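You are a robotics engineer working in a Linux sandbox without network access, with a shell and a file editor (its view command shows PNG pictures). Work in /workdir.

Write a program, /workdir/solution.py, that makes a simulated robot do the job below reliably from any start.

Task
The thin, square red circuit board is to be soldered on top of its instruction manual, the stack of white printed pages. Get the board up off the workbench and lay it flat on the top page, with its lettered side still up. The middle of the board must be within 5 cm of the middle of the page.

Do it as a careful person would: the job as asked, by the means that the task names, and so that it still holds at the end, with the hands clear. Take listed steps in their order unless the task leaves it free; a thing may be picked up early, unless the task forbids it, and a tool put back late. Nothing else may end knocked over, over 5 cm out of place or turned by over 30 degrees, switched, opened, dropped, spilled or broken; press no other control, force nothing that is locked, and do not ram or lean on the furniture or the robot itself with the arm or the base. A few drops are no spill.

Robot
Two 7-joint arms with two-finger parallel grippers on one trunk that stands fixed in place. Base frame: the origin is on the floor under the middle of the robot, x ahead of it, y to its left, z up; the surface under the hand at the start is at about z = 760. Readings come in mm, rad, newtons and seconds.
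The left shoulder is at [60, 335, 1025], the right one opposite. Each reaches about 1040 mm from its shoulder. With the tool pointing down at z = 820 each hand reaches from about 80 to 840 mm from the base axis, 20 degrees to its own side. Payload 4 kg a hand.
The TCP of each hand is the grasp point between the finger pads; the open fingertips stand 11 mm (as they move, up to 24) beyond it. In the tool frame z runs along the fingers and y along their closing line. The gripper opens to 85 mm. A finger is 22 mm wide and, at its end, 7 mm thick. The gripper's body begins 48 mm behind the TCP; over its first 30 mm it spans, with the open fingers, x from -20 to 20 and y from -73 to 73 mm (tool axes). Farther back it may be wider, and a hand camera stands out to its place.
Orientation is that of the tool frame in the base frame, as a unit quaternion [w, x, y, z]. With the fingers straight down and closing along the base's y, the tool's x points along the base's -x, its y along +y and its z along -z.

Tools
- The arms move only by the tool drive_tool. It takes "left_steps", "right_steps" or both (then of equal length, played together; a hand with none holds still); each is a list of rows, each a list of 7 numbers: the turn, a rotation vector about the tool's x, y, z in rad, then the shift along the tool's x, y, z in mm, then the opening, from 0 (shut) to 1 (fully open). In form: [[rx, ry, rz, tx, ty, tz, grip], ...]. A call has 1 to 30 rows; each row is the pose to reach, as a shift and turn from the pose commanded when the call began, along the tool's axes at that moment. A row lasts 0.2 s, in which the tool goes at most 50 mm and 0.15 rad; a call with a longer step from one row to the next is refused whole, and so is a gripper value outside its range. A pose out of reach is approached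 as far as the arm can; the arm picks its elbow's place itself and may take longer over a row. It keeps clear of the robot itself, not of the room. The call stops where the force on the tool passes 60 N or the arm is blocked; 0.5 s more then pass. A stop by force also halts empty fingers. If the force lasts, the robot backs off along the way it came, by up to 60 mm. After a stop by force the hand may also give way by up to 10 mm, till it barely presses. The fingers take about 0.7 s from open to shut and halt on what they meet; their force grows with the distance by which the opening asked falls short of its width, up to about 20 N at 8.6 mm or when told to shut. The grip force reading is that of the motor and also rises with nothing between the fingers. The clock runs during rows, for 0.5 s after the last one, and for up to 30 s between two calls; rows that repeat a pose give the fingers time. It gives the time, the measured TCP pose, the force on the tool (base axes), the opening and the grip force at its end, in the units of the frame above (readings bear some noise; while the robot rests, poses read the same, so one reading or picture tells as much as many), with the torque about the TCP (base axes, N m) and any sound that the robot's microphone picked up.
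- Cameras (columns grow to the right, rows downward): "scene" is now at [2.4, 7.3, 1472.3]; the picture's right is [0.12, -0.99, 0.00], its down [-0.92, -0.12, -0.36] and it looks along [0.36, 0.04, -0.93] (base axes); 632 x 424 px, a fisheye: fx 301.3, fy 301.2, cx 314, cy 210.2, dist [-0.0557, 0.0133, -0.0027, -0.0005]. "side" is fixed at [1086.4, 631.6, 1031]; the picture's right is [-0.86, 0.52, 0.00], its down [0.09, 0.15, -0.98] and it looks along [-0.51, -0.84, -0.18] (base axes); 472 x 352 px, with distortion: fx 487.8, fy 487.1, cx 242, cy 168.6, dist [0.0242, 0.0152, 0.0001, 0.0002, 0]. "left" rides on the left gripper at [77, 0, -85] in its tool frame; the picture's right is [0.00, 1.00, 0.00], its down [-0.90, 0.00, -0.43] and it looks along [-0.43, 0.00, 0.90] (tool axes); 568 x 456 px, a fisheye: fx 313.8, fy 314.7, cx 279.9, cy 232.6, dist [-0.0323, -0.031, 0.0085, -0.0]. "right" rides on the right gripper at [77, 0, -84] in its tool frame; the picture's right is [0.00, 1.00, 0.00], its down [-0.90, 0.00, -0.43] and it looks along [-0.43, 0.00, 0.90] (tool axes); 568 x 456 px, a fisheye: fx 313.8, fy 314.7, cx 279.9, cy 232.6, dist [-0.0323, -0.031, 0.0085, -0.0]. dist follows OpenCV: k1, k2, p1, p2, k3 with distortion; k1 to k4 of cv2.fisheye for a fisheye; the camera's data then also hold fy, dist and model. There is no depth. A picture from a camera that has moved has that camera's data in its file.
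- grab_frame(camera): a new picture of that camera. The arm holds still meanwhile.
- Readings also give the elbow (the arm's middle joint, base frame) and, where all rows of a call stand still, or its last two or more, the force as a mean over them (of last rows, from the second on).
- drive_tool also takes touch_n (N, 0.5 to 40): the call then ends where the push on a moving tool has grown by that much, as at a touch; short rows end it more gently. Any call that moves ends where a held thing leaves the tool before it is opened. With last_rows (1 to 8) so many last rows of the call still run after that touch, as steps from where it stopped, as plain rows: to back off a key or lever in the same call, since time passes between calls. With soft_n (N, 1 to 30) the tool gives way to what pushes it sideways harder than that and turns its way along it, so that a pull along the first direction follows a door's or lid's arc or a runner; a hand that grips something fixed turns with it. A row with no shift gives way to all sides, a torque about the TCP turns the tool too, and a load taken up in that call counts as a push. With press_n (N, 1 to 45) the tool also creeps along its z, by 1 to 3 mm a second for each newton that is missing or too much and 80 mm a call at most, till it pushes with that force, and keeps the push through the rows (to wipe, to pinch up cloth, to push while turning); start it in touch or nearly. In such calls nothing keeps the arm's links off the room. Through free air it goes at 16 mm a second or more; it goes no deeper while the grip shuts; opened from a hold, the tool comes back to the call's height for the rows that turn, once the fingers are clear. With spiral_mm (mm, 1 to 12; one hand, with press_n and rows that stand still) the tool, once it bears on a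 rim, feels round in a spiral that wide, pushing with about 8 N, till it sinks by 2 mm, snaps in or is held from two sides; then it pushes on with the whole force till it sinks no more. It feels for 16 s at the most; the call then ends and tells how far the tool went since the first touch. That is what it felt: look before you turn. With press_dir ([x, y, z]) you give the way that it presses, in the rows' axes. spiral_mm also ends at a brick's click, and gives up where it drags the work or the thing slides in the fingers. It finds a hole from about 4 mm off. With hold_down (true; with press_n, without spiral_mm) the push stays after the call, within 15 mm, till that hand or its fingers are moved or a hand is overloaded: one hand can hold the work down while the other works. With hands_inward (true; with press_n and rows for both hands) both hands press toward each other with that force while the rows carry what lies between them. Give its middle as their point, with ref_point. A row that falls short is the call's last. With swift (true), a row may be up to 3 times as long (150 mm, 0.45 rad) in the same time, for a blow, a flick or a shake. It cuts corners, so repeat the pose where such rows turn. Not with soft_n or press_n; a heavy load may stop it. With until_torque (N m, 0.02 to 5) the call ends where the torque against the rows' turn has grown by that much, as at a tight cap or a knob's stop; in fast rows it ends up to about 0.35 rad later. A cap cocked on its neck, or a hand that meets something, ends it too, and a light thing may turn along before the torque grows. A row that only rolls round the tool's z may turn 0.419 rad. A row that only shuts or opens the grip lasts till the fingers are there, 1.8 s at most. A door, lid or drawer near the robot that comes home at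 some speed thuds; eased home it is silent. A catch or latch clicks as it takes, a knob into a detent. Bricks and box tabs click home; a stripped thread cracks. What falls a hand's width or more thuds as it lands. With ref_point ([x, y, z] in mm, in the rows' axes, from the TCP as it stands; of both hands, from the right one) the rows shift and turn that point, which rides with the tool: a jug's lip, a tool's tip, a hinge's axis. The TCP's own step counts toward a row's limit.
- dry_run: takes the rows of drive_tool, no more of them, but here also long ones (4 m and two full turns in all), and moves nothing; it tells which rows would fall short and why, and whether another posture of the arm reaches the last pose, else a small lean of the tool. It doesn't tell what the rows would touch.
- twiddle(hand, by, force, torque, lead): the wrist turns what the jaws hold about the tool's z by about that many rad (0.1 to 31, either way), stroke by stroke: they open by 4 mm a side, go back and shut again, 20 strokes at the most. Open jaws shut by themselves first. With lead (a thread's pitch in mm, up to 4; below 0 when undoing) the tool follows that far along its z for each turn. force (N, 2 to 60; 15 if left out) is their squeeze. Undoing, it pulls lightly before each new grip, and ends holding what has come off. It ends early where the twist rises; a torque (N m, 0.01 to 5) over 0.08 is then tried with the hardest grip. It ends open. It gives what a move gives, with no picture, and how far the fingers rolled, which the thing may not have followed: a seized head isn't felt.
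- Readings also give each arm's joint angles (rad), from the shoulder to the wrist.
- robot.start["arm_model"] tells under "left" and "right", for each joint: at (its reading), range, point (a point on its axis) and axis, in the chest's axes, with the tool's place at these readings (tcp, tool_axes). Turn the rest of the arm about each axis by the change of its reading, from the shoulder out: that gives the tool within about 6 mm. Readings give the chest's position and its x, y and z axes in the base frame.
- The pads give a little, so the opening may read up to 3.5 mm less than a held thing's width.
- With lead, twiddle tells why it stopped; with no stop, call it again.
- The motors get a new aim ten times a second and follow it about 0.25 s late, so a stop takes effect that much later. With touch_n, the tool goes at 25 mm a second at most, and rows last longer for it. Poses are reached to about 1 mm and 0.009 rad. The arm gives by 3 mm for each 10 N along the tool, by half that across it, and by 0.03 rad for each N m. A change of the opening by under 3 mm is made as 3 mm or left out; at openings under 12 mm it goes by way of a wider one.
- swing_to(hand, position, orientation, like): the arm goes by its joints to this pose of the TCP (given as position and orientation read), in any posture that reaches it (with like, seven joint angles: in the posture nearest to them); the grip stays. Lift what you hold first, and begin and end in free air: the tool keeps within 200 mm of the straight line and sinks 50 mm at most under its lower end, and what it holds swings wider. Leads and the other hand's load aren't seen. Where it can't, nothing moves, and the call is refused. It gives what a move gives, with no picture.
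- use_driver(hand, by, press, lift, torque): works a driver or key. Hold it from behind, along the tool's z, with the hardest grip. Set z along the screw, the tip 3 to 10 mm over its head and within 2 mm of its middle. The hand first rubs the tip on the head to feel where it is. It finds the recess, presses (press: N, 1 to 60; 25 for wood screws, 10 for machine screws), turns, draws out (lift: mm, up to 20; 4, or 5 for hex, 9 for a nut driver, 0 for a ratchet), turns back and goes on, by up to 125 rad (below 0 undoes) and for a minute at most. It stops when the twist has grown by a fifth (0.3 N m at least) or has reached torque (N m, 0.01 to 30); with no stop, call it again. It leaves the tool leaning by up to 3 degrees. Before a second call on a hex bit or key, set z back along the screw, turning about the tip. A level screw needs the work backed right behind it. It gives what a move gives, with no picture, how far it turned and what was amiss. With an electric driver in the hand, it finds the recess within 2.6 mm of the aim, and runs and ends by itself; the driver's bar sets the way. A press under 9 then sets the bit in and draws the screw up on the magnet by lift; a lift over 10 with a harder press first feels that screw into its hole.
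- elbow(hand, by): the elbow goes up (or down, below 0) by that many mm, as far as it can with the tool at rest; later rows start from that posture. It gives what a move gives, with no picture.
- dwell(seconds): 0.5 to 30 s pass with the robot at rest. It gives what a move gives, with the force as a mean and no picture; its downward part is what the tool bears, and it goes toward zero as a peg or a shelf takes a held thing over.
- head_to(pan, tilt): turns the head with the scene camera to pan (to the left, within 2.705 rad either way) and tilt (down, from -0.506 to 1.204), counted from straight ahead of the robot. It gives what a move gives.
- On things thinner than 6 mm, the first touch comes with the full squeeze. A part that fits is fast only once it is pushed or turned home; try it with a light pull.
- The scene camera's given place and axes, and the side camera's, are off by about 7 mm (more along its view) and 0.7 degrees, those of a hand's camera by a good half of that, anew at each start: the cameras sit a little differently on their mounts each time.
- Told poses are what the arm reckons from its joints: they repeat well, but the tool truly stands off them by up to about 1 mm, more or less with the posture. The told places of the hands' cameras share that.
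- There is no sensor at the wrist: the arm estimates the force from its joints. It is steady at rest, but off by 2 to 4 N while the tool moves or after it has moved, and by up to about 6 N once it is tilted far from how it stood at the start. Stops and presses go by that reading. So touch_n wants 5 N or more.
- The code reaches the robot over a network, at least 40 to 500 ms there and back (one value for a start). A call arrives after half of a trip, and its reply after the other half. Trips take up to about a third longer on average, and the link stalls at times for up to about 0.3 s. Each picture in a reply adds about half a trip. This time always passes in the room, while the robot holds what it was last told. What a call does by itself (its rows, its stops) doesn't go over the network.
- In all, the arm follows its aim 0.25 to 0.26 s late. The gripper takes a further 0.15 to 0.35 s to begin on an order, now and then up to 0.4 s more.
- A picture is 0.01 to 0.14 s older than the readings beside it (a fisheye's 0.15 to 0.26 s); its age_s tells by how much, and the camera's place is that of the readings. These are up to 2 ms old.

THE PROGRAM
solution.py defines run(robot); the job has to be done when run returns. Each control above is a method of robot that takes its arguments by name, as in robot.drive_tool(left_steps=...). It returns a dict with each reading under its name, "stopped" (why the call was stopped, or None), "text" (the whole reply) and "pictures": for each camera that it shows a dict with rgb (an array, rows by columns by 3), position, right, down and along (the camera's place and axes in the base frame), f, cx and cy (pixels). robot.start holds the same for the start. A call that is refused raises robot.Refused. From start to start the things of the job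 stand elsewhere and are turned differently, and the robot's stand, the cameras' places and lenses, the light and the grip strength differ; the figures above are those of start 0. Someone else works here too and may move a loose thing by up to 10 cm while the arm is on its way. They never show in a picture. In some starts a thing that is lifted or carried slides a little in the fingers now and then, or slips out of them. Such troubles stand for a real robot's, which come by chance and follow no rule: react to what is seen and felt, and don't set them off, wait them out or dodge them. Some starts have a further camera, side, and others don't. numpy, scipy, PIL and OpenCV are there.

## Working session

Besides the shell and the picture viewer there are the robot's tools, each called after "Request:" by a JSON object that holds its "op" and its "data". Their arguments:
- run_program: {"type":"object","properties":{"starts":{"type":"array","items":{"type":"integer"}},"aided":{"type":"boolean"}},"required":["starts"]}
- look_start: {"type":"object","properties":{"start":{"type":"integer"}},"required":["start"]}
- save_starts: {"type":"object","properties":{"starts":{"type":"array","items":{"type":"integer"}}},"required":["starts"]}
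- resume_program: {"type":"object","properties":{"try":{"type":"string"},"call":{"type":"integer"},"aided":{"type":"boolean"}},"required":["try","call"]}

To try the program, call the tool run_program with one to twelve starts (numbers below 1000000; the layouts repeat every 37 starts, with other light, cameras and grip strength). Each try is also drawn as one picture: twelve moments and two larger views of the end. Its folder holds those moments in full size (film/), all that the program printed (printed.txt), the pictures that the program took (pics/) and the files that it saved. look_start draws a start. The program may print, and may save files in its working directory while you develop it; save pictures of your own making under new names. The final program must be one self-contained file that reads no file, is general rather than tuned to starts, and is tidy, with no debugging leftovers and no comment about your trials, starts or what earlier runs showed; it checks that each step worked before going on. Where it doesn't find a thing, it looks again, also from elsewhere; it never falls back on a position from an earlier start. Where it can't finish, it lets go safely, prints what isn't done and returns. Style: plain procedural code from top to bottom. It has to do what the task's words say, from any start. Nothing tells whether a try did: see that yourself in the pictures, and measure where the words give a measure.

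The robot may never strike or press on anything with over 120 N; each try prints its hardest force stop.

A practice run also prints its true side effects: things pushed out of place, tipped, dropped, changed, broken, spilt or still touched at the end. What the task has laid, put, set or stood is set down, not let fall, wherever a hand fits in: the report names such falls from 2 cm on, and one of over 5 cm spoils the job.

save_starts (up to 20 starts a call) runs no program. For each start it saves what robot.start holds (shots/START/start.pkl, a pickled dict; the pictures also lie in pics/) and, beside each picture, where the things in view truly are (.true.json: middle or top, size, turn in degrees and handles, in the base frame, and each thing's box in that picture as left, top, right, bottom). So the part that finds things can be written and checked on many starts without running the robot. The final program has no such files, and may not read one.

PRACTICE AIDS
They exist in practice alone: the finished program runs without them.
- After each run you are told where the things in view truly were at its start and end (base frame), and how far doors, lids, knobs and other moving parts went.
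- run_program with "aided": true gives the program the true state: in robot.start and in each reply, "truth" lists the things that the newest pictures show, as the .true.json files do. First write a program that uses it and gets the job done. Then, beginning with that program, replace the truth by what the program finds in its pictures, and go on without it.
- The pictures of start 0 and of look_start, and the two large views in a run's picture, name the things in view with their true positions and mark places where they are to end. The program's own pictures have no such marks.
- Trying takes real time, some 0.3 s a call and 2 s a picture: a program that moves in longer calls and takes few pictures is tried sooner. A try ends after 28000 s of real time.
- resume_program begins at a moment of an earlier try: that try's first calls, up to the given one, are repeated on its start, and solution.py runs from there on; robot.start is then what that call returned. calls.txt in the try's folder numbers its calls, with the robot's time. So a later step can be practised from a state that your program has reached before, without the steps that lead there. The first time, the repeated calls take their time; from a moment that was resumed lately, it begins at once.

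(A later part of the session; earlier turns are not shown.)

```bash
cd /workdir && cat main.py
```

```text
"""Lay the thin red circuit board on the middle of its manual.

The board is wider than the jaws and too thin for a pinch by its edges. So one hand slides it part way over the
bench's front edge, takes it there by its faces and lays it down far edge first, while the other hand watches.
"""
import cv2
import numpy as np
from scipy.ndimage import map_coordinates
from scipy.optimize import minimize
from scipy.spatial.transform import Rotation

X, Y, UP = np.eye(3)
SIDE = {"left": 1, "right": -1}
OTHER = {"left": "right", "right": "left"}

# Lengths are in mm. Headings are those of the left hand; the right hand mirrors them.
BOARD, BOARD_THICKNESS = 100.0, 1.6
PAGE, STACK_HEIGHT = (280.0, 216.0), 5.0
BENCH_HEIGHT = 760.0
SHOULDER = np.array([60.0, 335.0, 1025.0])
FULL_GAP, SLIDE_GAP, GRIP_GAP, RELEASE_GAP, PAPER_GAP = 85.3, 50.0, 36.0, 26.0, 20.0
GRIP_SPOT = 405.0       # so far to its own side an arm has room to hold its hand level at the edge
INSET = 12.0            # the board's middle stays so far inside the edge
LANE = 35.0             # and so far inside while it is slid along the edge
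GRIP_DEPTH = 36.0       # of the board between the pads
EDGE_CLEARANCE = 7.0    # between the lower finger and the bench
CARRY_HEIGHT = 20.0     # of the board's far edge over the bench
HOVER_HEIGHT = 160.0
GRIP_HEADING, CARRY_HEADING = np.radians(-55), np.radians(-70)
SLIDE_HEADING = np.radians(35)
CARRY_PITCH = np.radians(25)
UPRIGHT_POSTURE = [-0.5, 0.45, -0.7, 1.5, 0.3, 1.25, 2.1]
LEVEL_POSTURE = [-1.6, 1.12, -0.2, 2.07, -0.7, 1.42, -1.65]
SLIDE_FORCE, PAPER_FORCE = 10.0, 3.5
AIM = 38.0              # the board counts as on the page's middle within this distance
ATTEMPTS = 10
LOST_TOUCH = "left the tool"

now = {}                # the newest readings


class Setback(Exception):
    """A step did not work."""


# Geometry

def heading(angle):
    return np.array([np.cos(angle), np.sin(angle), 0.0])


def bearing(vector):
    return np.arctan2(vector[1], vector[0])


def turned(angle):
    return Rotation.from_rotvec(angle * UP).as_matrix()


def square_turn(angle):
    """The smallest turn that does the same to a square."""
    return (angle + np.pi / 4) % (np.pi / 2) - np.pi / 4


def apart(a, b):
    return np.linalg.norm((a - b)[:2])


def overlap(board, page):
    """Whether the board lies on the page or all but touches it; each is given by its middle and turn."""
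    outlines = [(middle[:2].tolist(), size, float(np.degrees(turn)))
                for (middle, turn), size in ((board, (BOARD + 16,) * 2), (page, PAGE))]
    return cv2.rotatedRectangleIntersection(*outlines)[0] != cv2.INTERSECT_NONE


def upright(yaw, lean=0.0):
    """Tool axes with the fingers down, leaning toward the heading yaw, and the camera behind them."""
    z = np.sin(lean) * heading(yaw) - np.cos(lean) * UP
    y = heading(yaw + np.pi / 2)
    return np.column_stack([np.cross(y, z), y, z])


def sideways(hand, yaw, pitch=0.0):
    """Tool axes with one finger over the other, pitched down toward the heading yaw, and the camera inboard."""
    z = np.cos(pitch) * heading(yaw) - np.sin(pitch) * UP
    y = -SIDE[hand] * (np.sin(pitch) * heading(yaw) + np.cos(pitch) * UP)
    return np.column_stack([np.cross(y, z), y, z])


def fingertip(gap):
    """How far the fingertips stand beyond the TCP; their links swing forward as they shut."""
    return np.sqrt(57.5 ** 2 - (gap / 2 - 5.65) ** 2) - 33


# Seeing

def project(picture, points):
    """Pixel column and row of base-frame points in a fisheye picture, and whether they are in view."""
    rays = points - picture["position"]
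    x, y, z = rays @ picture["right"], rays @ picture["down"], rays @ picture["along"]
    radius = np.hypot(x, y) + 1e-9
    angle = np.arctan2(radius, z)
    bent = angle * (1 + sum(k * angle ** (2 * i + 2) for i, k in enumerate(picture["dist"])))
    col = picture["cx"] + picture["f"] * bent * x / radius
    row = picture["cy"] + picture["fy"] * bent * y / radius
    rows, cols = picture["rgb"].shape[:2]
    return col, row, (angle < 1.0) & (col > 0) & (col < cols - 1) & (row > 0) & (row < rows - 1)


def plane_view(picture, middle, half, step, axes=(X, Y)):
    """The picture redrawn on a square patch of a plane (rows along its first axis); black where out of view."""
    ticks = np.arange(-half, half + step / 2, step)
    points = middle + ticks[:, None, None] * axes[0] + ticks[None, :, None] * axes[1]
    col, row, seen = project(picture, points)
    rgb = cv2.GaussianBlur(picture["rgb"].astype(np.float32), (0, 0), 0.6)
    return cv2.remap(rgb, col.astype(np.float32), row.astype(np.float32), cv2.INTER_LINEAR) * seen[..., None]


def redness(view):
    return (view[..., 0] - view[..., 1:].max(axis=2)) / (view[..., 0] + 8)


def find_board(picture, middle, half, axes=(X, Y)):
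    """Middle of the red square on a plane and its turn from the plane's first axis, or None."""
    step = 3.0
    red = np.clip((redness(plane_view(picture, middle, half, step, axes)) - 0.4) / 0.3, 0, 1)
    a, b = np.mgrid[-28:29, -28:29] * step
    fill, place, turn = 0.0, None, None
    for angle in np.radians(np.arange(0, 90, 7.5)):
        ring = np.maximum(abs(a * np.cos(angle) + b * np.sin(angle)), abs(b * np.cos(angle) - a * np.sin(angle)))
        inside, outside = ring < BOARD / 2, (ring >= BOARD / 2) & (ring < BOARD / 2 + 10)
        kernel = ((inside - 0.5 * outside) / inside.sum()).astype(np.float32)
        fit = cv2.filter2D(red, -1, kernel, borderType=cv2.BORDER_CONSTANT)
        if fit.max() > fill:
            fill, place, turn = fit.max(), np.array(np.unravel_index(fit.argmax(), fit.shape)) * step - half, angle
    DBG['fill'] = fill  #DBG
    if fill < 0.35:
        return None

    middle = middle + place @ np.array(axes)
    view = plane_view(picture, middle, 100, 1.0, axes)
    red = np.clip(view[..., 0] - view[..., 1], 0, None) * np.clip(redness(view) / 0.3, 0, 1)
    red = np.clip(red / np.median(red[redness(view) > 0.5]) / 0.8, 0, 1)
    along = np.linspace(-0.45, 0.45, 24)[:, None, None]

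    def misfit(square, image, reach):
        row, col, degrees, size = square
        normals = np.array([heading(np.radians(degrees + 90 * k))[:2] for k in range(4)])
        border = np.array([row, col]) + size * (normals / 2 + along * np.roll(normals, 1, axis=0))
        inner, outer = (map_coordinates(image, (border + way * reach * normals).T, order=1) for way in (-1, 1))
        return (outer - inner).mean() + ((size - BOARD) / 40) ** 2

    square = np.array([100, 100, np.degrees(turn), BOARD])
    for blur in (4.0, 2.0):
        options = {"initial_simplex": np.vstack([square, square + blur * np.eye(4)]), "xatol": 0.05}
        square = minimize(misfit, square, (cv2.GaussianBlur(red, (0, 0), blur), blur), "Nelder-Mead", options=options).x
    DBG['size'] = square[3]  #DBG
    return middle + (square[:2] - 100) @ np.array(axes), np.radians(square[2])


def find_edge(picture, near, half):
    """The bench's front edge near a point on the bench: a point of it and its normal onto the bench, or None."""
    step = half / 200
    view = plane_view(picture, near, half, step)
    light = cv2.GaussianBlur(view[..., 1], (0, 0), 1.0)
    plain = ((view.max(axis=2) > 28) & (redness(view) < 0.25)).astype(np.uint8)
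    plain = cv2.erode(plain, np.ones((7, 7))) > 0
    behind = light[200:260][plain[200:260]]
    if len(behind) < 1000:
        return None
    bench = np.percentile(behind, 60)
    inner, outer = np.roll(light, -2, axis=0), np.roll(light, 2, axis=0)
    drop = np.clip(np.log((inner + 5) / (outer + 5)), 0, 0.6) * plain
    drop *= (np.roll(light, -4, axis=0) > 0.65 * bench) & (np.roll(light, 4, axis=0) < 0.88 * bench)
    drop[:4] = 0
    angles = np.radians(np.arange(-15, 15.1, 0.25))
    rows, cols = np.mgrid[:215, :401]
    lines = np.array([map_coordinates(drop, [rows - np.tan(a) * (cols - 200), cols], order=1).mean(axis=1) for a in angles])
    strength = lines.max(axis=0)
    DBG['edge'] = strength.max()  #DBG
    if strength.max() < 0.08:
        return None
    lines[:, :max(np.flatnonzero(strength > 0.55 * strength.max())[-1] - 8, 0)] = 0
    best, row = np.unravel_index(lines.argmax(), lines.shape)
    peak = np.arange(max(row - 3, 0), min(row + 4, lines.shape[1]))
    return near + (np.average(peak, weights=lines[best, peak] ** 2) - 200) * step * X, heading(angles[best])


def without_arms(picture):
    """The picture with the arms blacked out, since they are as white as paper."""
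    rgb = picture["rgb"].copy()
    for hand in SIDE:
        position, axes = pose(hand)
        wrist = position - 310 * axes[:, 2]
        for ball in np.vstack([np.linspace(position - 120 * axes[:, 2], wrist, 8), np.linspace(wrist, now[hand + "_elbow"], 12)]):
            col, row, seen = project(picture, ball)
            if seen:
                radius = picture["f"] * 60 / np.linalg.norm(ball - picture["position"])
                cv2.circle(rgb, (int(col), int(row)), int(radius), (0, 0, 0), -1)
    return {**picture, "rgb": rgb}


def find_page(picture, middle, half):
    """Middle and turn of the page, a rectangle of its size, lighter and bluer than the bench round it; or None."""
    step = 4.0
    view = plane_view(without_arms(picture), middle, half, step)
    logs, light = np.log(view + 5), view.min(axis=2)
    if (light > 20).sum() < 2000:
        return None
    paper = logs.mean(axis=2) + 2 * (logs[..., 2] - logs[..., 1])
    pale = ((light > 0.55 * np.median(light[light > 20])) & (abs(logs[..., 0] - logs[..., 1]) < 0.3)).astype(np.float32)
    count = len(view)
    length, width = (round(size / step / 2) for size in PAGE)
    border_seen, page = 0.0, None
    for degrees in np.arange(0, 180, 1.5):
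        turn = cv2.getRotationMatrix2D(((count - 1) / 2,) * 2, degrees, 1)
        tone, known = (cv2.warpAffine(image, turn, (count, count)) for image in (paper, pale))
        fit = 0
        for axis, depth, window in ((0, length, (2 * width + 1, 1)), (1, width, (1, 2 * length + 1))):
            rise = np.clip((np.roll(tone, -2, axis) - np.roll(tone, 2, axis)) / 0.2, -1, 1)
            rise *= (np.roll(known, -2, axis) > 0.9) & (np.roll(known, 2, axis) > 0.9)
            rise = cv2.boxFilter(rise, -1, window, normalize=False, borderType=cv2.BORDER_CONSTANT)
            fit = fit + np.roll(rise, depth, axis) - np.roll(rise, -depth, axis)
        fit = cv2.GaussianBlur(fit, (0, 0), 1.0) / (4 * (length + width))
        if fit.max() > border_seen:
            row, col = np.unravel_index(fit.argmax(), fit.shape)
            col, row = cv2.invertAffineTransform(turn) @ [col, row, 1]
            border_seen = fit.max()
            page = middle + (row * step - half) * X + (col * step - half) * Y, -np.radians(degrees)
    DBG['page'] = border_seen  #DBG
    return page if border_seen > 0.5 else None


def look(robot, camera):
    return robot.grab_frame(camera=camera)["pictures"][camera]


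# Moving

def pose(hand):
    w, x, y, z = now[hand + "_orientation"]
    return np.array(now[hand + "_position"], float), Rotation.from_quat([x, y, z, w]).as_matrix()


def drive(robot, hand, waypoints, gap, step=35.0, **options):
    """Goes straight from pose to pose, at most step mm a row. Returns why it was stopped, or None."""
    path = [pose(hand)]
    for position, axes in waypoints:
        start, start_axes = path[-1]
        turn = Rotation.from_matrix(start_axes.T @ axes).as_rotvec()
        count = int(max(np.linalg.norm(position - start) / step, np.linalg.norm(turn) / min(step / 100, 0.12))) + 1
        path += [(start + (position - start) * part, start_axes @ Rotation.from_rotvec(turn * part).as_matrix())
                 for part in np.arange(1, count + 1) / count]
    for first in range(1, len(path), 30):
        start, start_axes = pose(hand)
        if np.linalg.norm(start - path[first - 1][0]) > 12:
            raise Setback(f"the {hand} hand fell behind on its way")
        rows = [[*Rotation.from_matrix(start_axes.T @ axes).as_rotvec().tolist(),
                 *(start_axes.T @ (position - start)).tolist(), gap / FULL_GAP]
                for position, axes in path[first:first + 30]]
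        now.update(robot.drive_tool(**{hand + "_steps": rows}, **options))
        if now["stopped"]:
            return now["stopped"]
    return None


def check_pose(hand, position, axes):
    reached, reached_axes = pose(hand)
    if np.linalg.norm(reached - position) > 10 or Rotation.from_matrix(reached_axes.T @ axes).magnitude() > 0.08:
        raise Setback(f"the {hand} hand did not get to {np.round(position)}")


def move(robot, hand, waypoints, gap, step=35.0, **options):
    """Like drive, where the hand has to arrive."""
    stopped = drive(robot, hand, waypoints, gap, step, **options)
    if stopped:
        raise Setback(stopped)
    check_pose(hand, *waypoints[-1])


def swing(robot, hand, position, axes, posture):
    x, y, z, w = Rotation.from_matrix(axes).as_quat().tolist()
    now.update(robot.swing_to(hand=hand, position=position.tolist(), orientation=[w, x, y, z], like=posture))
    check_pose(hand, position, axes)


def set_gap(robot, hand, gap):
    now.update(robot.drive_tool(**{hand + "_steps": [[0, 0, 0, 0, 0, 0, gap / FULL_GAP]]}))


def touch_down(robot, hand, place, axes, gap, step):
    """Lowers the fingertips until they rest on a place. Returns what the upward force read in free air."""
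    position = place - fingertip(gap) * axes[:, 2] + 11 * abs(axes[2, 0]) * UP
    move(robot, hand, [(position + 60 * UP, axes), (position + 12 * UP, axes)], gap)
    idle = now[hand + "_force"][2]
    if not drive(robot, hand, [(position - 15 * UP, axes)], gap, step, touch_n=5):
        raise Setback("the fingertips felt nothing")
    return idle


def rub(robot, hand, goal, goal_axes, gap, force, step):
    """Moves the fingertips level to a pose while they press down; each call first builds up the push."""
    for _ in range(8):
        position, axes = pose(hand)
        length = apart(goal, position)
        part = min(1.0, 25 * step / (length + 1e-6))
        spin = Rotation.from_rotvec(part * Rotation.from_matrix(goal_axes @ axes.T).as_rotvec()).as_matrix()
        waypoints = [(position, axes)] * 4 + [(position + part * (goal - position) * [1, 1, 0], spin @ axes)]
        stopped = drive(robot, hand, waypoints, gap, min(step, 2 + length / 15),
                        press_n=max(force, 1.0), press_dir=(axes.T @ -UP).tolist())
        if stopped and LOST_TOUCH not in stopped:
            raise Setback(stopped)
        if part == 1 and not stopped:
            return
    raise Setback("the fingertips keep losing touch with the board")


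def rise(robot, hand, gap):
    """Straight up from the bench, gently at first. The robot may stop once, where the fingers leave a thing."""
    position, axes = pose(hand)
    height = BENCH_HEIGHT + HOVER_HEIGHT
    if position[2] < height - 15:
        drive(robot, hand, [(position + 15 * UP, axes)], gap, step=4)
        drive(robot, hand, [(np.array([*position[:2], height]), axes)], gap)
< truncated lines 326-335 >
...ay([480, SIDE[hand] * 340, BENCH_HEIGHT + 250])
        if np.linalg.norm(pose(hand)[0] - position) > 10:
            swing(robot, hand, position, upright(SIDE[hand] * SLIDE_HEADING), UPRIGHT_POSTURE)


def holds_board(hand):
    return 0.6 < now[hand + "_finger_gap"] < 5 and now[hand + "_grip_force"] > 3


# The steps of the job

def search(robot, find, name, height):
    """Looks over the bench with the head, then with the parked hands, then with the head turned."""
    views = [("scene", 0.0), ("left", None), ("right", None), ("scene", 0.5), ("scene", -0.5)]
    for camera, pan in views * 2:
        if pan is not None and abs(now["head pan, tilt"][0] - pan) + abs(now["head pan, tilt"][1] - 0.95) > 0.02:
            now.update(robot.head_to(pan=pan, tilt=0.95))
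        found = find(look(robot, camera), np.array([650, 0, BENCH_HEIGHT + height]), 600)
        CHECK(robot, 'page' if name == 'manual' else 'board', camera, found)  #DBG
        if found is not None:
            return found
    raise Setback(f"the {name} is not to be seen")


def watch(robot, hand, place):
    """Brings a hand's camera to where it looks down on a place, high enough for the other hand to work there."""
    yaw = -SIDE[hand] * np.radians(20)
    position = np.array([*(place - 160 * heading(yaw) + SIDE[hand] * 20 * Y)[:2], BENCH_HEIGHT + 280])
    stopped = drive(robot, hand, [(position, upright(yaw, np.radians(17)))], FULL_GAP)
    if stopped:
        raise Setback(stopped)


def see_board_on_page(robot, watcher, page):
    """The middles of board and page, both from one picture of the watching hand or else of the head."""
    for camera in (watcher, "scene"):
        picture = look(robot, camera)
        board, sheet = find_board(picture, page + BOARD_THICKNESS * UP, 300), find_page(picture, page, 340)
        CHECK(robot, 'board', camera, board)  #DBG
        CHECK(robot, 'page', camera, sheet)  #DBG
        if board is not None and sheet is not None:
            return board[0], sheet[0]
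    raise Setback("the board is not to be seen by the manual")


def see_edge(robot, picture, middle):
    """A point of the bench's edge in front of the board, and the edge's normal onto the bench."""
    near = np.array([*middle[:2], BENCH_HEIGHT])
    edge = find_edge(picture, near, 160) or find_edge(picture, near, 320) or find_edge(look(robot, "scene"), near, 600)
    CHECK(robot, 'edge', '', edge)  #DBG
    if edge is None:
        raise Setback("the bench's edge is not to be seen")
    return edge


def slide(robot, hand, middle, route, turn):
    """Sets two fingertips on the board and slides it along the route of its middle, turning it on the way.

    Returns where the board should be afterwards, at the height at which the fingers felt it.
    """
    touch_down(robot, hand, middle + turned(-turn) @ (12 * X), upright(SIDE[hand] * SLIDE_HEADING - turn), SLIDE_GAP, 2)
    board = find_board(look(robot, hand), middle, 201)
    CHECK(robot, 'board', hand, board)  #DBG
    if board is None or apart(board[0], middle) > 10:
        return middle if board is None else board[0]

    position, axes = pose(hand)
    lengths = np.cumsum([apart(a, b) for a, b in zip([middle, *route], route)]) + 1e-6
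    for place, length in zip(route, lengths):
        spin = turned(turn * length / lengths[-1])
        rub(robot, hand, place + spin @ (position - middle), spin @ axes, SLIDE_GAP, SLIDE_FORCE, 12)
    return np.array([*route[-1][:2], position[2] - fingertip(SLIDE_GAP)])


def bring_to_edge(robot, hand, middle):
    """Slides the board until it juts over the edge, a side facing the way the hand will come.

    Returns its middle, that way, how far inside the edge the middle lies, and the edge's normal.
    """
    side = SIDE[hand]
    axes = upright(side * SLIDE_HEADING)
    for _ in range(10):
        stopped = drive(robot, hand, [(middle + 12 * X + HOVER_HEIGHT * UP, axes)], SLIDE_GAP)
        picture = look(robot, hand)
        board = find_board(picture, middle, 201)
        CHECK(robot, 'board', hand, board)  #DBG
        if stopped or board is None:
            raise Setback(stopped or "the board is not under the hand")
        aimed_at, (middle, turn) = middle, board
        if apart(middle, aimed_at) > 40:
            continue
        point, normal = see_edge(robot, picture, middle)
        inset = (middle - point) @ normal
        wanted = bearing(normal) + side * GRIP_HEADING
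        turn = square_turn(wanted - turn)
        along = np.cross(UP, normal) * (side * GRIP_SPOT - middle[1])
        if np.linalg.norm(along) > 40 or abs(turn) > np.radians(7):
            # A turn needs some travel as well, or the fingertips would skid on the board.
            lane = middle + (LANE - inset) * normal
            route = [lane - 40 * side * Y] if np.linalg.norm(along) < 40 else [lane] if inset > 70 else []
            middle = slide(robot, hand, middle, route + [lane + along], turn)
        elif not INSET - 3 < inset < INSET + 5:
            middle = slide(robot, hand, middle, [middle + (INSET - inset) * normal], turn)
        else:
            # A second look, a quarter turn on, cancels the error of the camera's mount.
            spin = turned(side * np.pi / 2)
            move(robot, hand, [(pose(hand)[0], spin @ axes)], SLIDE_GAP)
            second = find_board(look(robot, hand), middle, 201)
            CHECK(robot, 'board', hand, second)  #DBG
            if second is not None and apart(second[0], middle) < 25:
                error = np.linalg.solve(spin[:2, :2] - np.eye(2), (second[0] - middle)[:2])
                CHECK(robot, 'board', 'cal', (middle - [*error, 0], wanted - turn))  #DBG
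                return middle - [*error, 0], wanted - turn, inset, normal
        rise(robot, hand, SLIDE_GAP)
    raise Setback("the board did not come to lie over the edge")


def check_unmoved(robot, seen):
    """Makes sure that the head still sees the board where it saw it before."""
    board = find_board(look(robot, "scene"), seen, 201)
    CHECK(robot, 'board', 'scene', board)  #DBG
    if board is None or apart(board[0], seen) > 8:
        raise Setback("the board is no longer where it was")


def grip(robot, hand, middle, yaw, inset, normal):
    """Takes the jutting part of the board by its faces. Returns the board's middle in the tool's axes."""
    axes = sideways(hand, yaw)
    across, forward = axes[:, 0], axes[:, 2]
    # The fingers keep off the bench by gripping nearer to the corner that juts out.
    tip = middle - (BOARD / 2 - GRIP_DEPTH) * forward
    aside = (inset + (tip - middle) @ normal + EDGE_CLEARANCE) / -(across @ normal) + 11
    position = tip + np.clip(aside, 0, 34) * across - fingertip(0) * forward
    ready = position - (GRIP_DEPTH + 16) * forward

    seen = find_board(look(robot, "scene"), middle, 201)
    CHECK(robot, 'board', 'scene', seen)  #DBG
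    if seen is None or apart(seen[0], middle) > 50:
        raise Setback("the head does not see the board at the edge")
    set_gap(robot, hand, GRIP_GAP)
    swing(robot, hand, ready + 140 * UP, axes, LEVEL_POSTURE)
    check_unmoved(robot, seen[0])
    move(robot, hand, [(ready + 30 * UP, axes)], GRIP_GAP)
    move(robot, hand, [(ready, axes)], GRIP_GAP, step=8)
    check_unmoved(robot, seen[0])
    try:
        if drive(robot, hand, [(position, axes)], GRIP_GAP, step=5, touch_n=7):
            position = position - min((position - pose(hand)[0]) @ normal + 3, 12) * normal
            drive(robot, hand, [(position, axes)], GRIP_GAP, step=5, touch_n=7)
        check_pose(hand, position, axes)
        check_unmoved(robot, seen[0])
        set_gap(robot, hand, 0)
        if not holds_board(hand):
            raise Setback("the fingers did not get hold of the board")
    except Setback:
        set_gap(robot, hand, GRIP_GAP)
        drive(robot, hand, [(ready, axes)], GRIP_GAP, step=8)
        raise
    return axes.T @ (middle - pose(hand)[0]) * [1, 0, 1]


def held_pose(hand, held, place, lowest, yaw, pitch=CARRY_PITCH):
    """The tool pose that puts the held board's middle over a place and its lowest corner at a height."""
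    middle, turn = held
    axes = sideways(hand, yaw, pitch)
    drop = np.sin(pitch) * BOARD / 2 * (abs(np.cos(turn)) + abs(np.sin(turn))) + BOARD_THICKNESS / 2
    return np.array([*place[:2], lowest + drop]) - axes @ middle, axes


def carry(robot, hand, waypoints, step):
    stopped = drive(robot, hand, waypoints, 0, step)
    if not holds_board(hand):
        raise Setback("the board has slipped out of the fingers")
    if stopped:
        raise Setback(stopped)
    check_pose(hand, *waypoints[-1])


def see_held(picture, hand, held):
    """How the board sits in the fingers now: its middle in the tool's axes and its turn about their closing line."""
    position, axes = pose(hand)
    board = find_board(picture, position + axes @ held[0], 90, (axes[:, 2], axes[:, 0]))
    CHECK(None, 'held', OTHER[hand], board)  #DBG
    return held if board is None else (axes.T @ (board[0] - position), square_turn(board[1]))


def lay_down(robot, hand, held, place):
    """Sets the board's far edge on a surface, lowers its near edge on the lower finger and draws that out."""
    yaw = bearing(pose(hand)[1][:, 2])
    drive(robot, hand, [held_pose(hand, held, place, place[2] + 4, yaw)], 0, step=3, touch_n=7)
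    CHECK(robot, 'down', 'scene', None)  #DBG
    position, axes = pose(hand)
    tip = np.array([*(position + fingertip(0) * axes[:, 2])[:2], place[2]])
    for gap in (13, 19, RELEASE_GAP):
        set_gap(robot, hand, gap)
    extra = 0.0
    for back, height, degrees in ((13, 9.5, 33), (25, 8.5, 42), (60, 8.5, 45)):
        axes = sideways(hand, yaw, np.radians(degrees))
        lower_tip = fingertip(RELEASE_GAP) * axes[:, 2] + SIDE[hand] * RELEASE_GAP / 2 * axes[:, 1]
        position = tip - back * heading(yaw) + height * UP - lower_tip
        while drive(robot, hand, [(position + extra * UP, axes)], RELEASE_GAP, step=3, touch_n=7) and extra < 12:
            extra += 3
    rise(robot, hand, RELEASE_GAP)
    drive(robot, hand, [(pose(hand)[0] - 150 * heading(yaw), axes)], RELEASE_GAP)


def take_to_page(robot, hand, held, bench, page):
    """Lifts the gripped board, carries it low over the bench and lays it on the page. Returns the page's middle."""
    side, low = SIDE[hand], bench + CARRY_HEIGHT
    position, axes = pose(hand)
    start, yaw = position + axes @ held[0], bearing(axes[:, 2])
    try:
        # The gripper's body only clears the bench with the hand pitched down.
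        carry(robot, hand, [held_pose(hand, held, start + 20 * part * X, low - 6 * (1 - part), yaw, part * CARRY_PITCH)
                            for part in np.linspace(0, 1, 6)], step=7)
        CHECK(robot, 'lifted', 'scene', None)  #DBG
        # The way leads along the free front of the bench, and from there onto the page.
        before_page = np.array([max(page[0] - 225, start[0] + 140), page[1] + side * 100])
        carry(robot, hand, [held_pose(hand, held, place, low, side * CARRY_HEADING)
                            for place in (start + 60 * X - 30 * side * Y, before_page)], step=20)
        for _ in range(5):
            picture = look(robot, OTHER[hand])
            held = see_held(picture, hand, held)
            seen = find_page(picture, page, 340)
            CHECK(robot, 'page', OTHER[hand], seen)  #DBG
            page = page if seen is None else seen[0]
            target = held_pose(hand, held, page, low, side * GRIP_HEADING)
            if apart(target[0], pose(hand)[0]) < 12:
                break
            carry(robot, hand, [target], step=20)
    except (Setback, robot.Refused):
        if holds_board(hand):
            position, axes = pose(hand)
            here = position + axes @ held[0]
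            surface = bench + (STACK_HEIGHT if apart(here, page) < 250 else 0)
            lay_down(robot, hand, held, np.array([max(here[0], start[0] + 40), here[1], surface]))
        raise
    lay_down(robot, hand, held, np.array([*page[:2], bench + STACK_HEIGHT]))
    return page


def reach_onto_paper(robot, hand, place):
    """Leans a hand out from its shoulder and sets its fingertips down lightly. Returns the force to press with."""
    outward = place - SHOULDER * [1, SIDE[hand], 1]
    lean = np.arcsin(np.clip((np.linalg.norm(outward[:2]) - 660) / 330, 0.3, 0.55))
    axes = upright(bearing(outward), lean)
    move(robot, hand, [(place - 100 * axes[:, 2] + 80 * UP, axes)], PAPER_GAP)
    return touch_down(robot, hand, place, axes, PAPER_GAP, 1) + PAPER_FORCE


def pull_off_page(robot, hand, page):
    """Draws a board that lies off the page's middle back onto the bench, while the other hand pins the loose sheets."""
    holder = OTHER[hand]
    watch(robot, holder, page)
    middle, page = see_board_on_page(robot, holder, page)
    if apart(middle, page) < AIM:
        return
    front = see_edge(robot, look(robot, holder), middle)[0][0]
    away = (page - middle) / apart(page, middle) / 2 + SIDE[holder] * Y
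    force = reach_onto_paper(robot, holder, page + 85 * heading(bearing(away)))
    position, axes = pose(holder)
    drive(robot, holder, [(position, axes)] * 4, PAPER_GAP,
          press_n=max(force, 1.0), press_dir=(axes.T @ -UP).tolist(), hold_down=True)
    force = reach_onto_paper(robot, hand, middle - 10 * X)
    position, axes = pose(hand)
    rub(robot, hand, position - (middle[0] - max(page[0] - 245, front + 60)) * X, axes, PAPER_GAP, force, 5)
    CHECK(robot, 'peek', 'scene', None)  #DBG


def attempt(robot):
    """One go at the job, from wherever the board lies. Returns whether it was seen on the page's middle."""
    park(robot)
    board = search(robot, find_board, "board", BOARD_THICKNESS)
    page = search(robot, find_page, "manual", STACK_HEIGHT)
    if apart(board[0], page[0]) < AIM:
        return True
    if overlap(board, page):
        pull_off_page(robot, "left" if board[0][1] > page[0][1] else "right", page[0])
        return False
    hand = "left" if board[0][1] > 0 else "right"
    middle, yaw, inset, normal = bring_to_edge(robot, hand, board[0])
    watch(robot, OTHER[hand], page[0])
    held = grip(robot, hand, middle, yaw, inset, normal), 0.0
    page = take_to_page(robot, hand, held, middle[2] - BOARD_THICKNESS, page[0])
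    return apart(*see_board_on_page(robot, OTHER[hand], page)) < AIM


def run(robot):
    now.update(robot.start)
    for _ in range(ATTEMPTS):
        try:
            if attempt(robot):
                print("The board lies on the middle of the top page.")
                return
        except (Setback, robot.Refused) as trouble:
            print("Setback:", trouble)
            CHECK(robot, 'setback', 'scene', None)  #DBG
    try:
        park(robot)
    except (Setback, robot.Refused) as trouble:
        print("The hands could not be parked:", trouble)
    print("Not done: the board does not lie on the middle of the top page.")
```

```bash
cd /workdir && cat dbg.py exp2.py mk.sh lib.py; ls runs | tail -30
```

```text
DBG = {}
np.set_printoptions(precision=1, suppress=True, linewidth=220)
TRUE = {}
_print = print
def LOG(*a):
    with open('log.txt', 'a') as f:
        _print(*a, file=f)
def print(*a):
    LOG('>>>', *a)
    _print(*a)
def CHECK(robot, what, cam, val):
    if what in ('lifted', 'down', 'setback', 'peek'):
        look(robot, 'scene')
    b, p = TRUE.get('heater board'), TRUE.get('stack of printed pages')
    info = {k: round(float(v), 2) for k, v in DBG.items()}
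    DBG.clear()
    for h in SIDE:
        if b and holds_board(h):
            info['inhand'] = pose(h)[1].T @ (b['centre'] - pose(h)[0])
    if what in ('board', 'held') and val is not None and b:
        LOG('   #', what, cam, 'err', val[0] - b['centre'], round(np.degrees(square_turn(val[1] - (np.radians(b['yaw']) if what == 'board' else 0))), 1), 'true', b['centre'], b['yaw'], b['tilt'], info)
    elif what == 'page' and val is not None and p:
        LOG('   #', what, cam, 'err', (val[0] if isinstance(val, tuple) else val) - p['centre'], 'true', p['centre'], p['yaw'], TRUE.get('sheets'), info)
    else:
        LOG('   #', what, cam, val, info, b and (b['centre'], b['yaw'], b['tilt'], b['foot_top_z']))
class Spy:
    def __init__(self, robot):
        self.robot, self.n = robot, 0
    def __getattr__(self, name):
        f = getattr(self.robot, name)
        if name in ('start', 'Refused'):
            return f
        def g(**kw):
            r = f(**kw)
            self.n += 1
            if name == 'grab_frame':
                for t in r.get('truth', []):
                    TRUE[t['name']] = t
                TRUE['sheets'] = [t['centre'][:2] for t in r.get('truth', []) if t['name'] == 'instruction page']
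            h = kw.get('hand') or ('left' if 'left_steps' in kw else 'right' if 'right_steps' in kw else None)
            if h and name != 'dry_run':
                o = {k: v for k, v in kw.items() if k.endswith('_n')}
                LOG(self.n, name[:5], h[0], len(kw.get(h + '_steps', [])), o, 't', r['clock'], r[h + '_position'], 'F', r[h + '_force'], 'g', r[h + '_finger_gap'], r[h + '_grip_force'], 'q', [round(q, 1) for q in r[h + '_joint angles']], 'ez', int(r[h + '_elbow'][2]), (r['stopped'] or '')[:75], [l for l in r['text'].split('\n') if 'sound' in l or 'short' in l or 'thud' in l] or '')
            return r
        return g
_run = run
def run(robot):
    _run(Spy(robot))
_take=take_to_page
_first=[True]
def take_to_page(robot,hand,held,bench,page):
    global find_page
    if not _first[0]: return _take(robot,hand,held,bench,page)
    _first[0]=False
    k=int(abs(robot.start['left_position'][0])*10)%4
    off=[(-55,20),(-110,45),(-165,70),(-20,-55)][k]
    LOG('OFFSET',off)
    fp=find_page; find_page=lambda *a:None
    try: _take(robot,hand,held,bench,page+[off[0],SIDE[hand]*off[1],0])
    finally: find_page=fp
    return page
#!/bin/bash
cd /workdir
if [ "$1" = clean ]; then grep -v '#DBG' main.py > solution.py; else cat main.py dbg.py > solution.py; fi
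python3 -c "import ast;ast.parse(open('solution.py').read())"
import pickle,json,glob,numpy as np,cv2
from PIL import Image
def project(pic,P):
    d=np.asarray(P,float)-pic['position']
    x=d@pic['right'];y=d@pic['down'];z=d@pic['along']
    k=pic.get('dist',np.zeros(5))
    if pic.get('model')=='fisheye':
        r=np.hypot(x,y)+1e-9;t=np.arctan2(r,z)
        td=t*(1+k[0]*t**2+k[1]*t**4+k[2]*t**6+k[3]*t**8)
        u,v=x/r*td,y/r*td; ok=t<1.1
    else:
        ok=z>1; z=np.where(ok,z,1);a=x/z;b=y/z;r2=a*a+b*b
        g=1+k[0]*r2+k[1]*r2**2+k[4]*r2**3
        u=a*g+2*k[2]*a*b+k[3]*(r2+2*a*a);v=b*g+k[2]*(r2+2*b*b)+2*k[3]*a*b
    return u*pic['f']+pic['cx'],v*pic.get('fy',pic['f'])+pic['cy'],ok
def top(pic,z=760,x0=250,x1=1050,y0=-450,y1=450,s=2):
    X,Y=np.meshgrid(np.arange(x1,x0,-s),np.arange(y1,y0,-s),indexing='ij')
    u,v,ok=project(pic,np.stack([X,Y,np.full(X.shape,z)],-1))
    u[~ok]=-9
    return cv2.remap(pic['rgb'],u.astype('f4'),v.astype('f4'),cv2.INTER_LINEAR)
def load(s): return pickle.load(open(f'shots/{s}/start.pkl','rb'))
def truth(s):
    th={}
    for f in glob.glob(f'shots/{s}/pics/*.true.json'):
        for t in json.load(open(f))['things']: th.setdefault(t['name'],t)
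    return th
def loadpic(f):
    p=json.load(open(f.replace('.png','.json')))
    p={k:(np.array(v) if isinstance(v,list) else v) for k,v in p.items()}
    p['rgb']=np.array(Image.open(f).convert('RGB'));return p
def montage(ims,n,f):
    h=max(i.shape[0] for i in ims);w=max(i.shape[1] for i in ims)
    M=np.zeros((h*((len(ims)+n-1)//n),w*n,3),'u1')
    for k,i in enumerate(ims):
        if i.ndim==2:i=np.dstack([i]*3)
        M[h*(k//n):h*(k//n)+i.shape[0],w*(k%n):w*(k%n)+i.shape[1]]=i
    Image.fromarray(M).save(f)
003_start0
004_start0
005_start0
006_start0
007_start4
008_start1
008_start16
008_start2
008_start3
008_start5
008_start9
009_start10
009_start11
009_start12
009_start13
009_start14
009_start15
009_start17
009_start2
009_start6
009_start7
009_start8
009_start9
010_start6
011_start6
012_start1
012_start10
012_start18
012_start19
```

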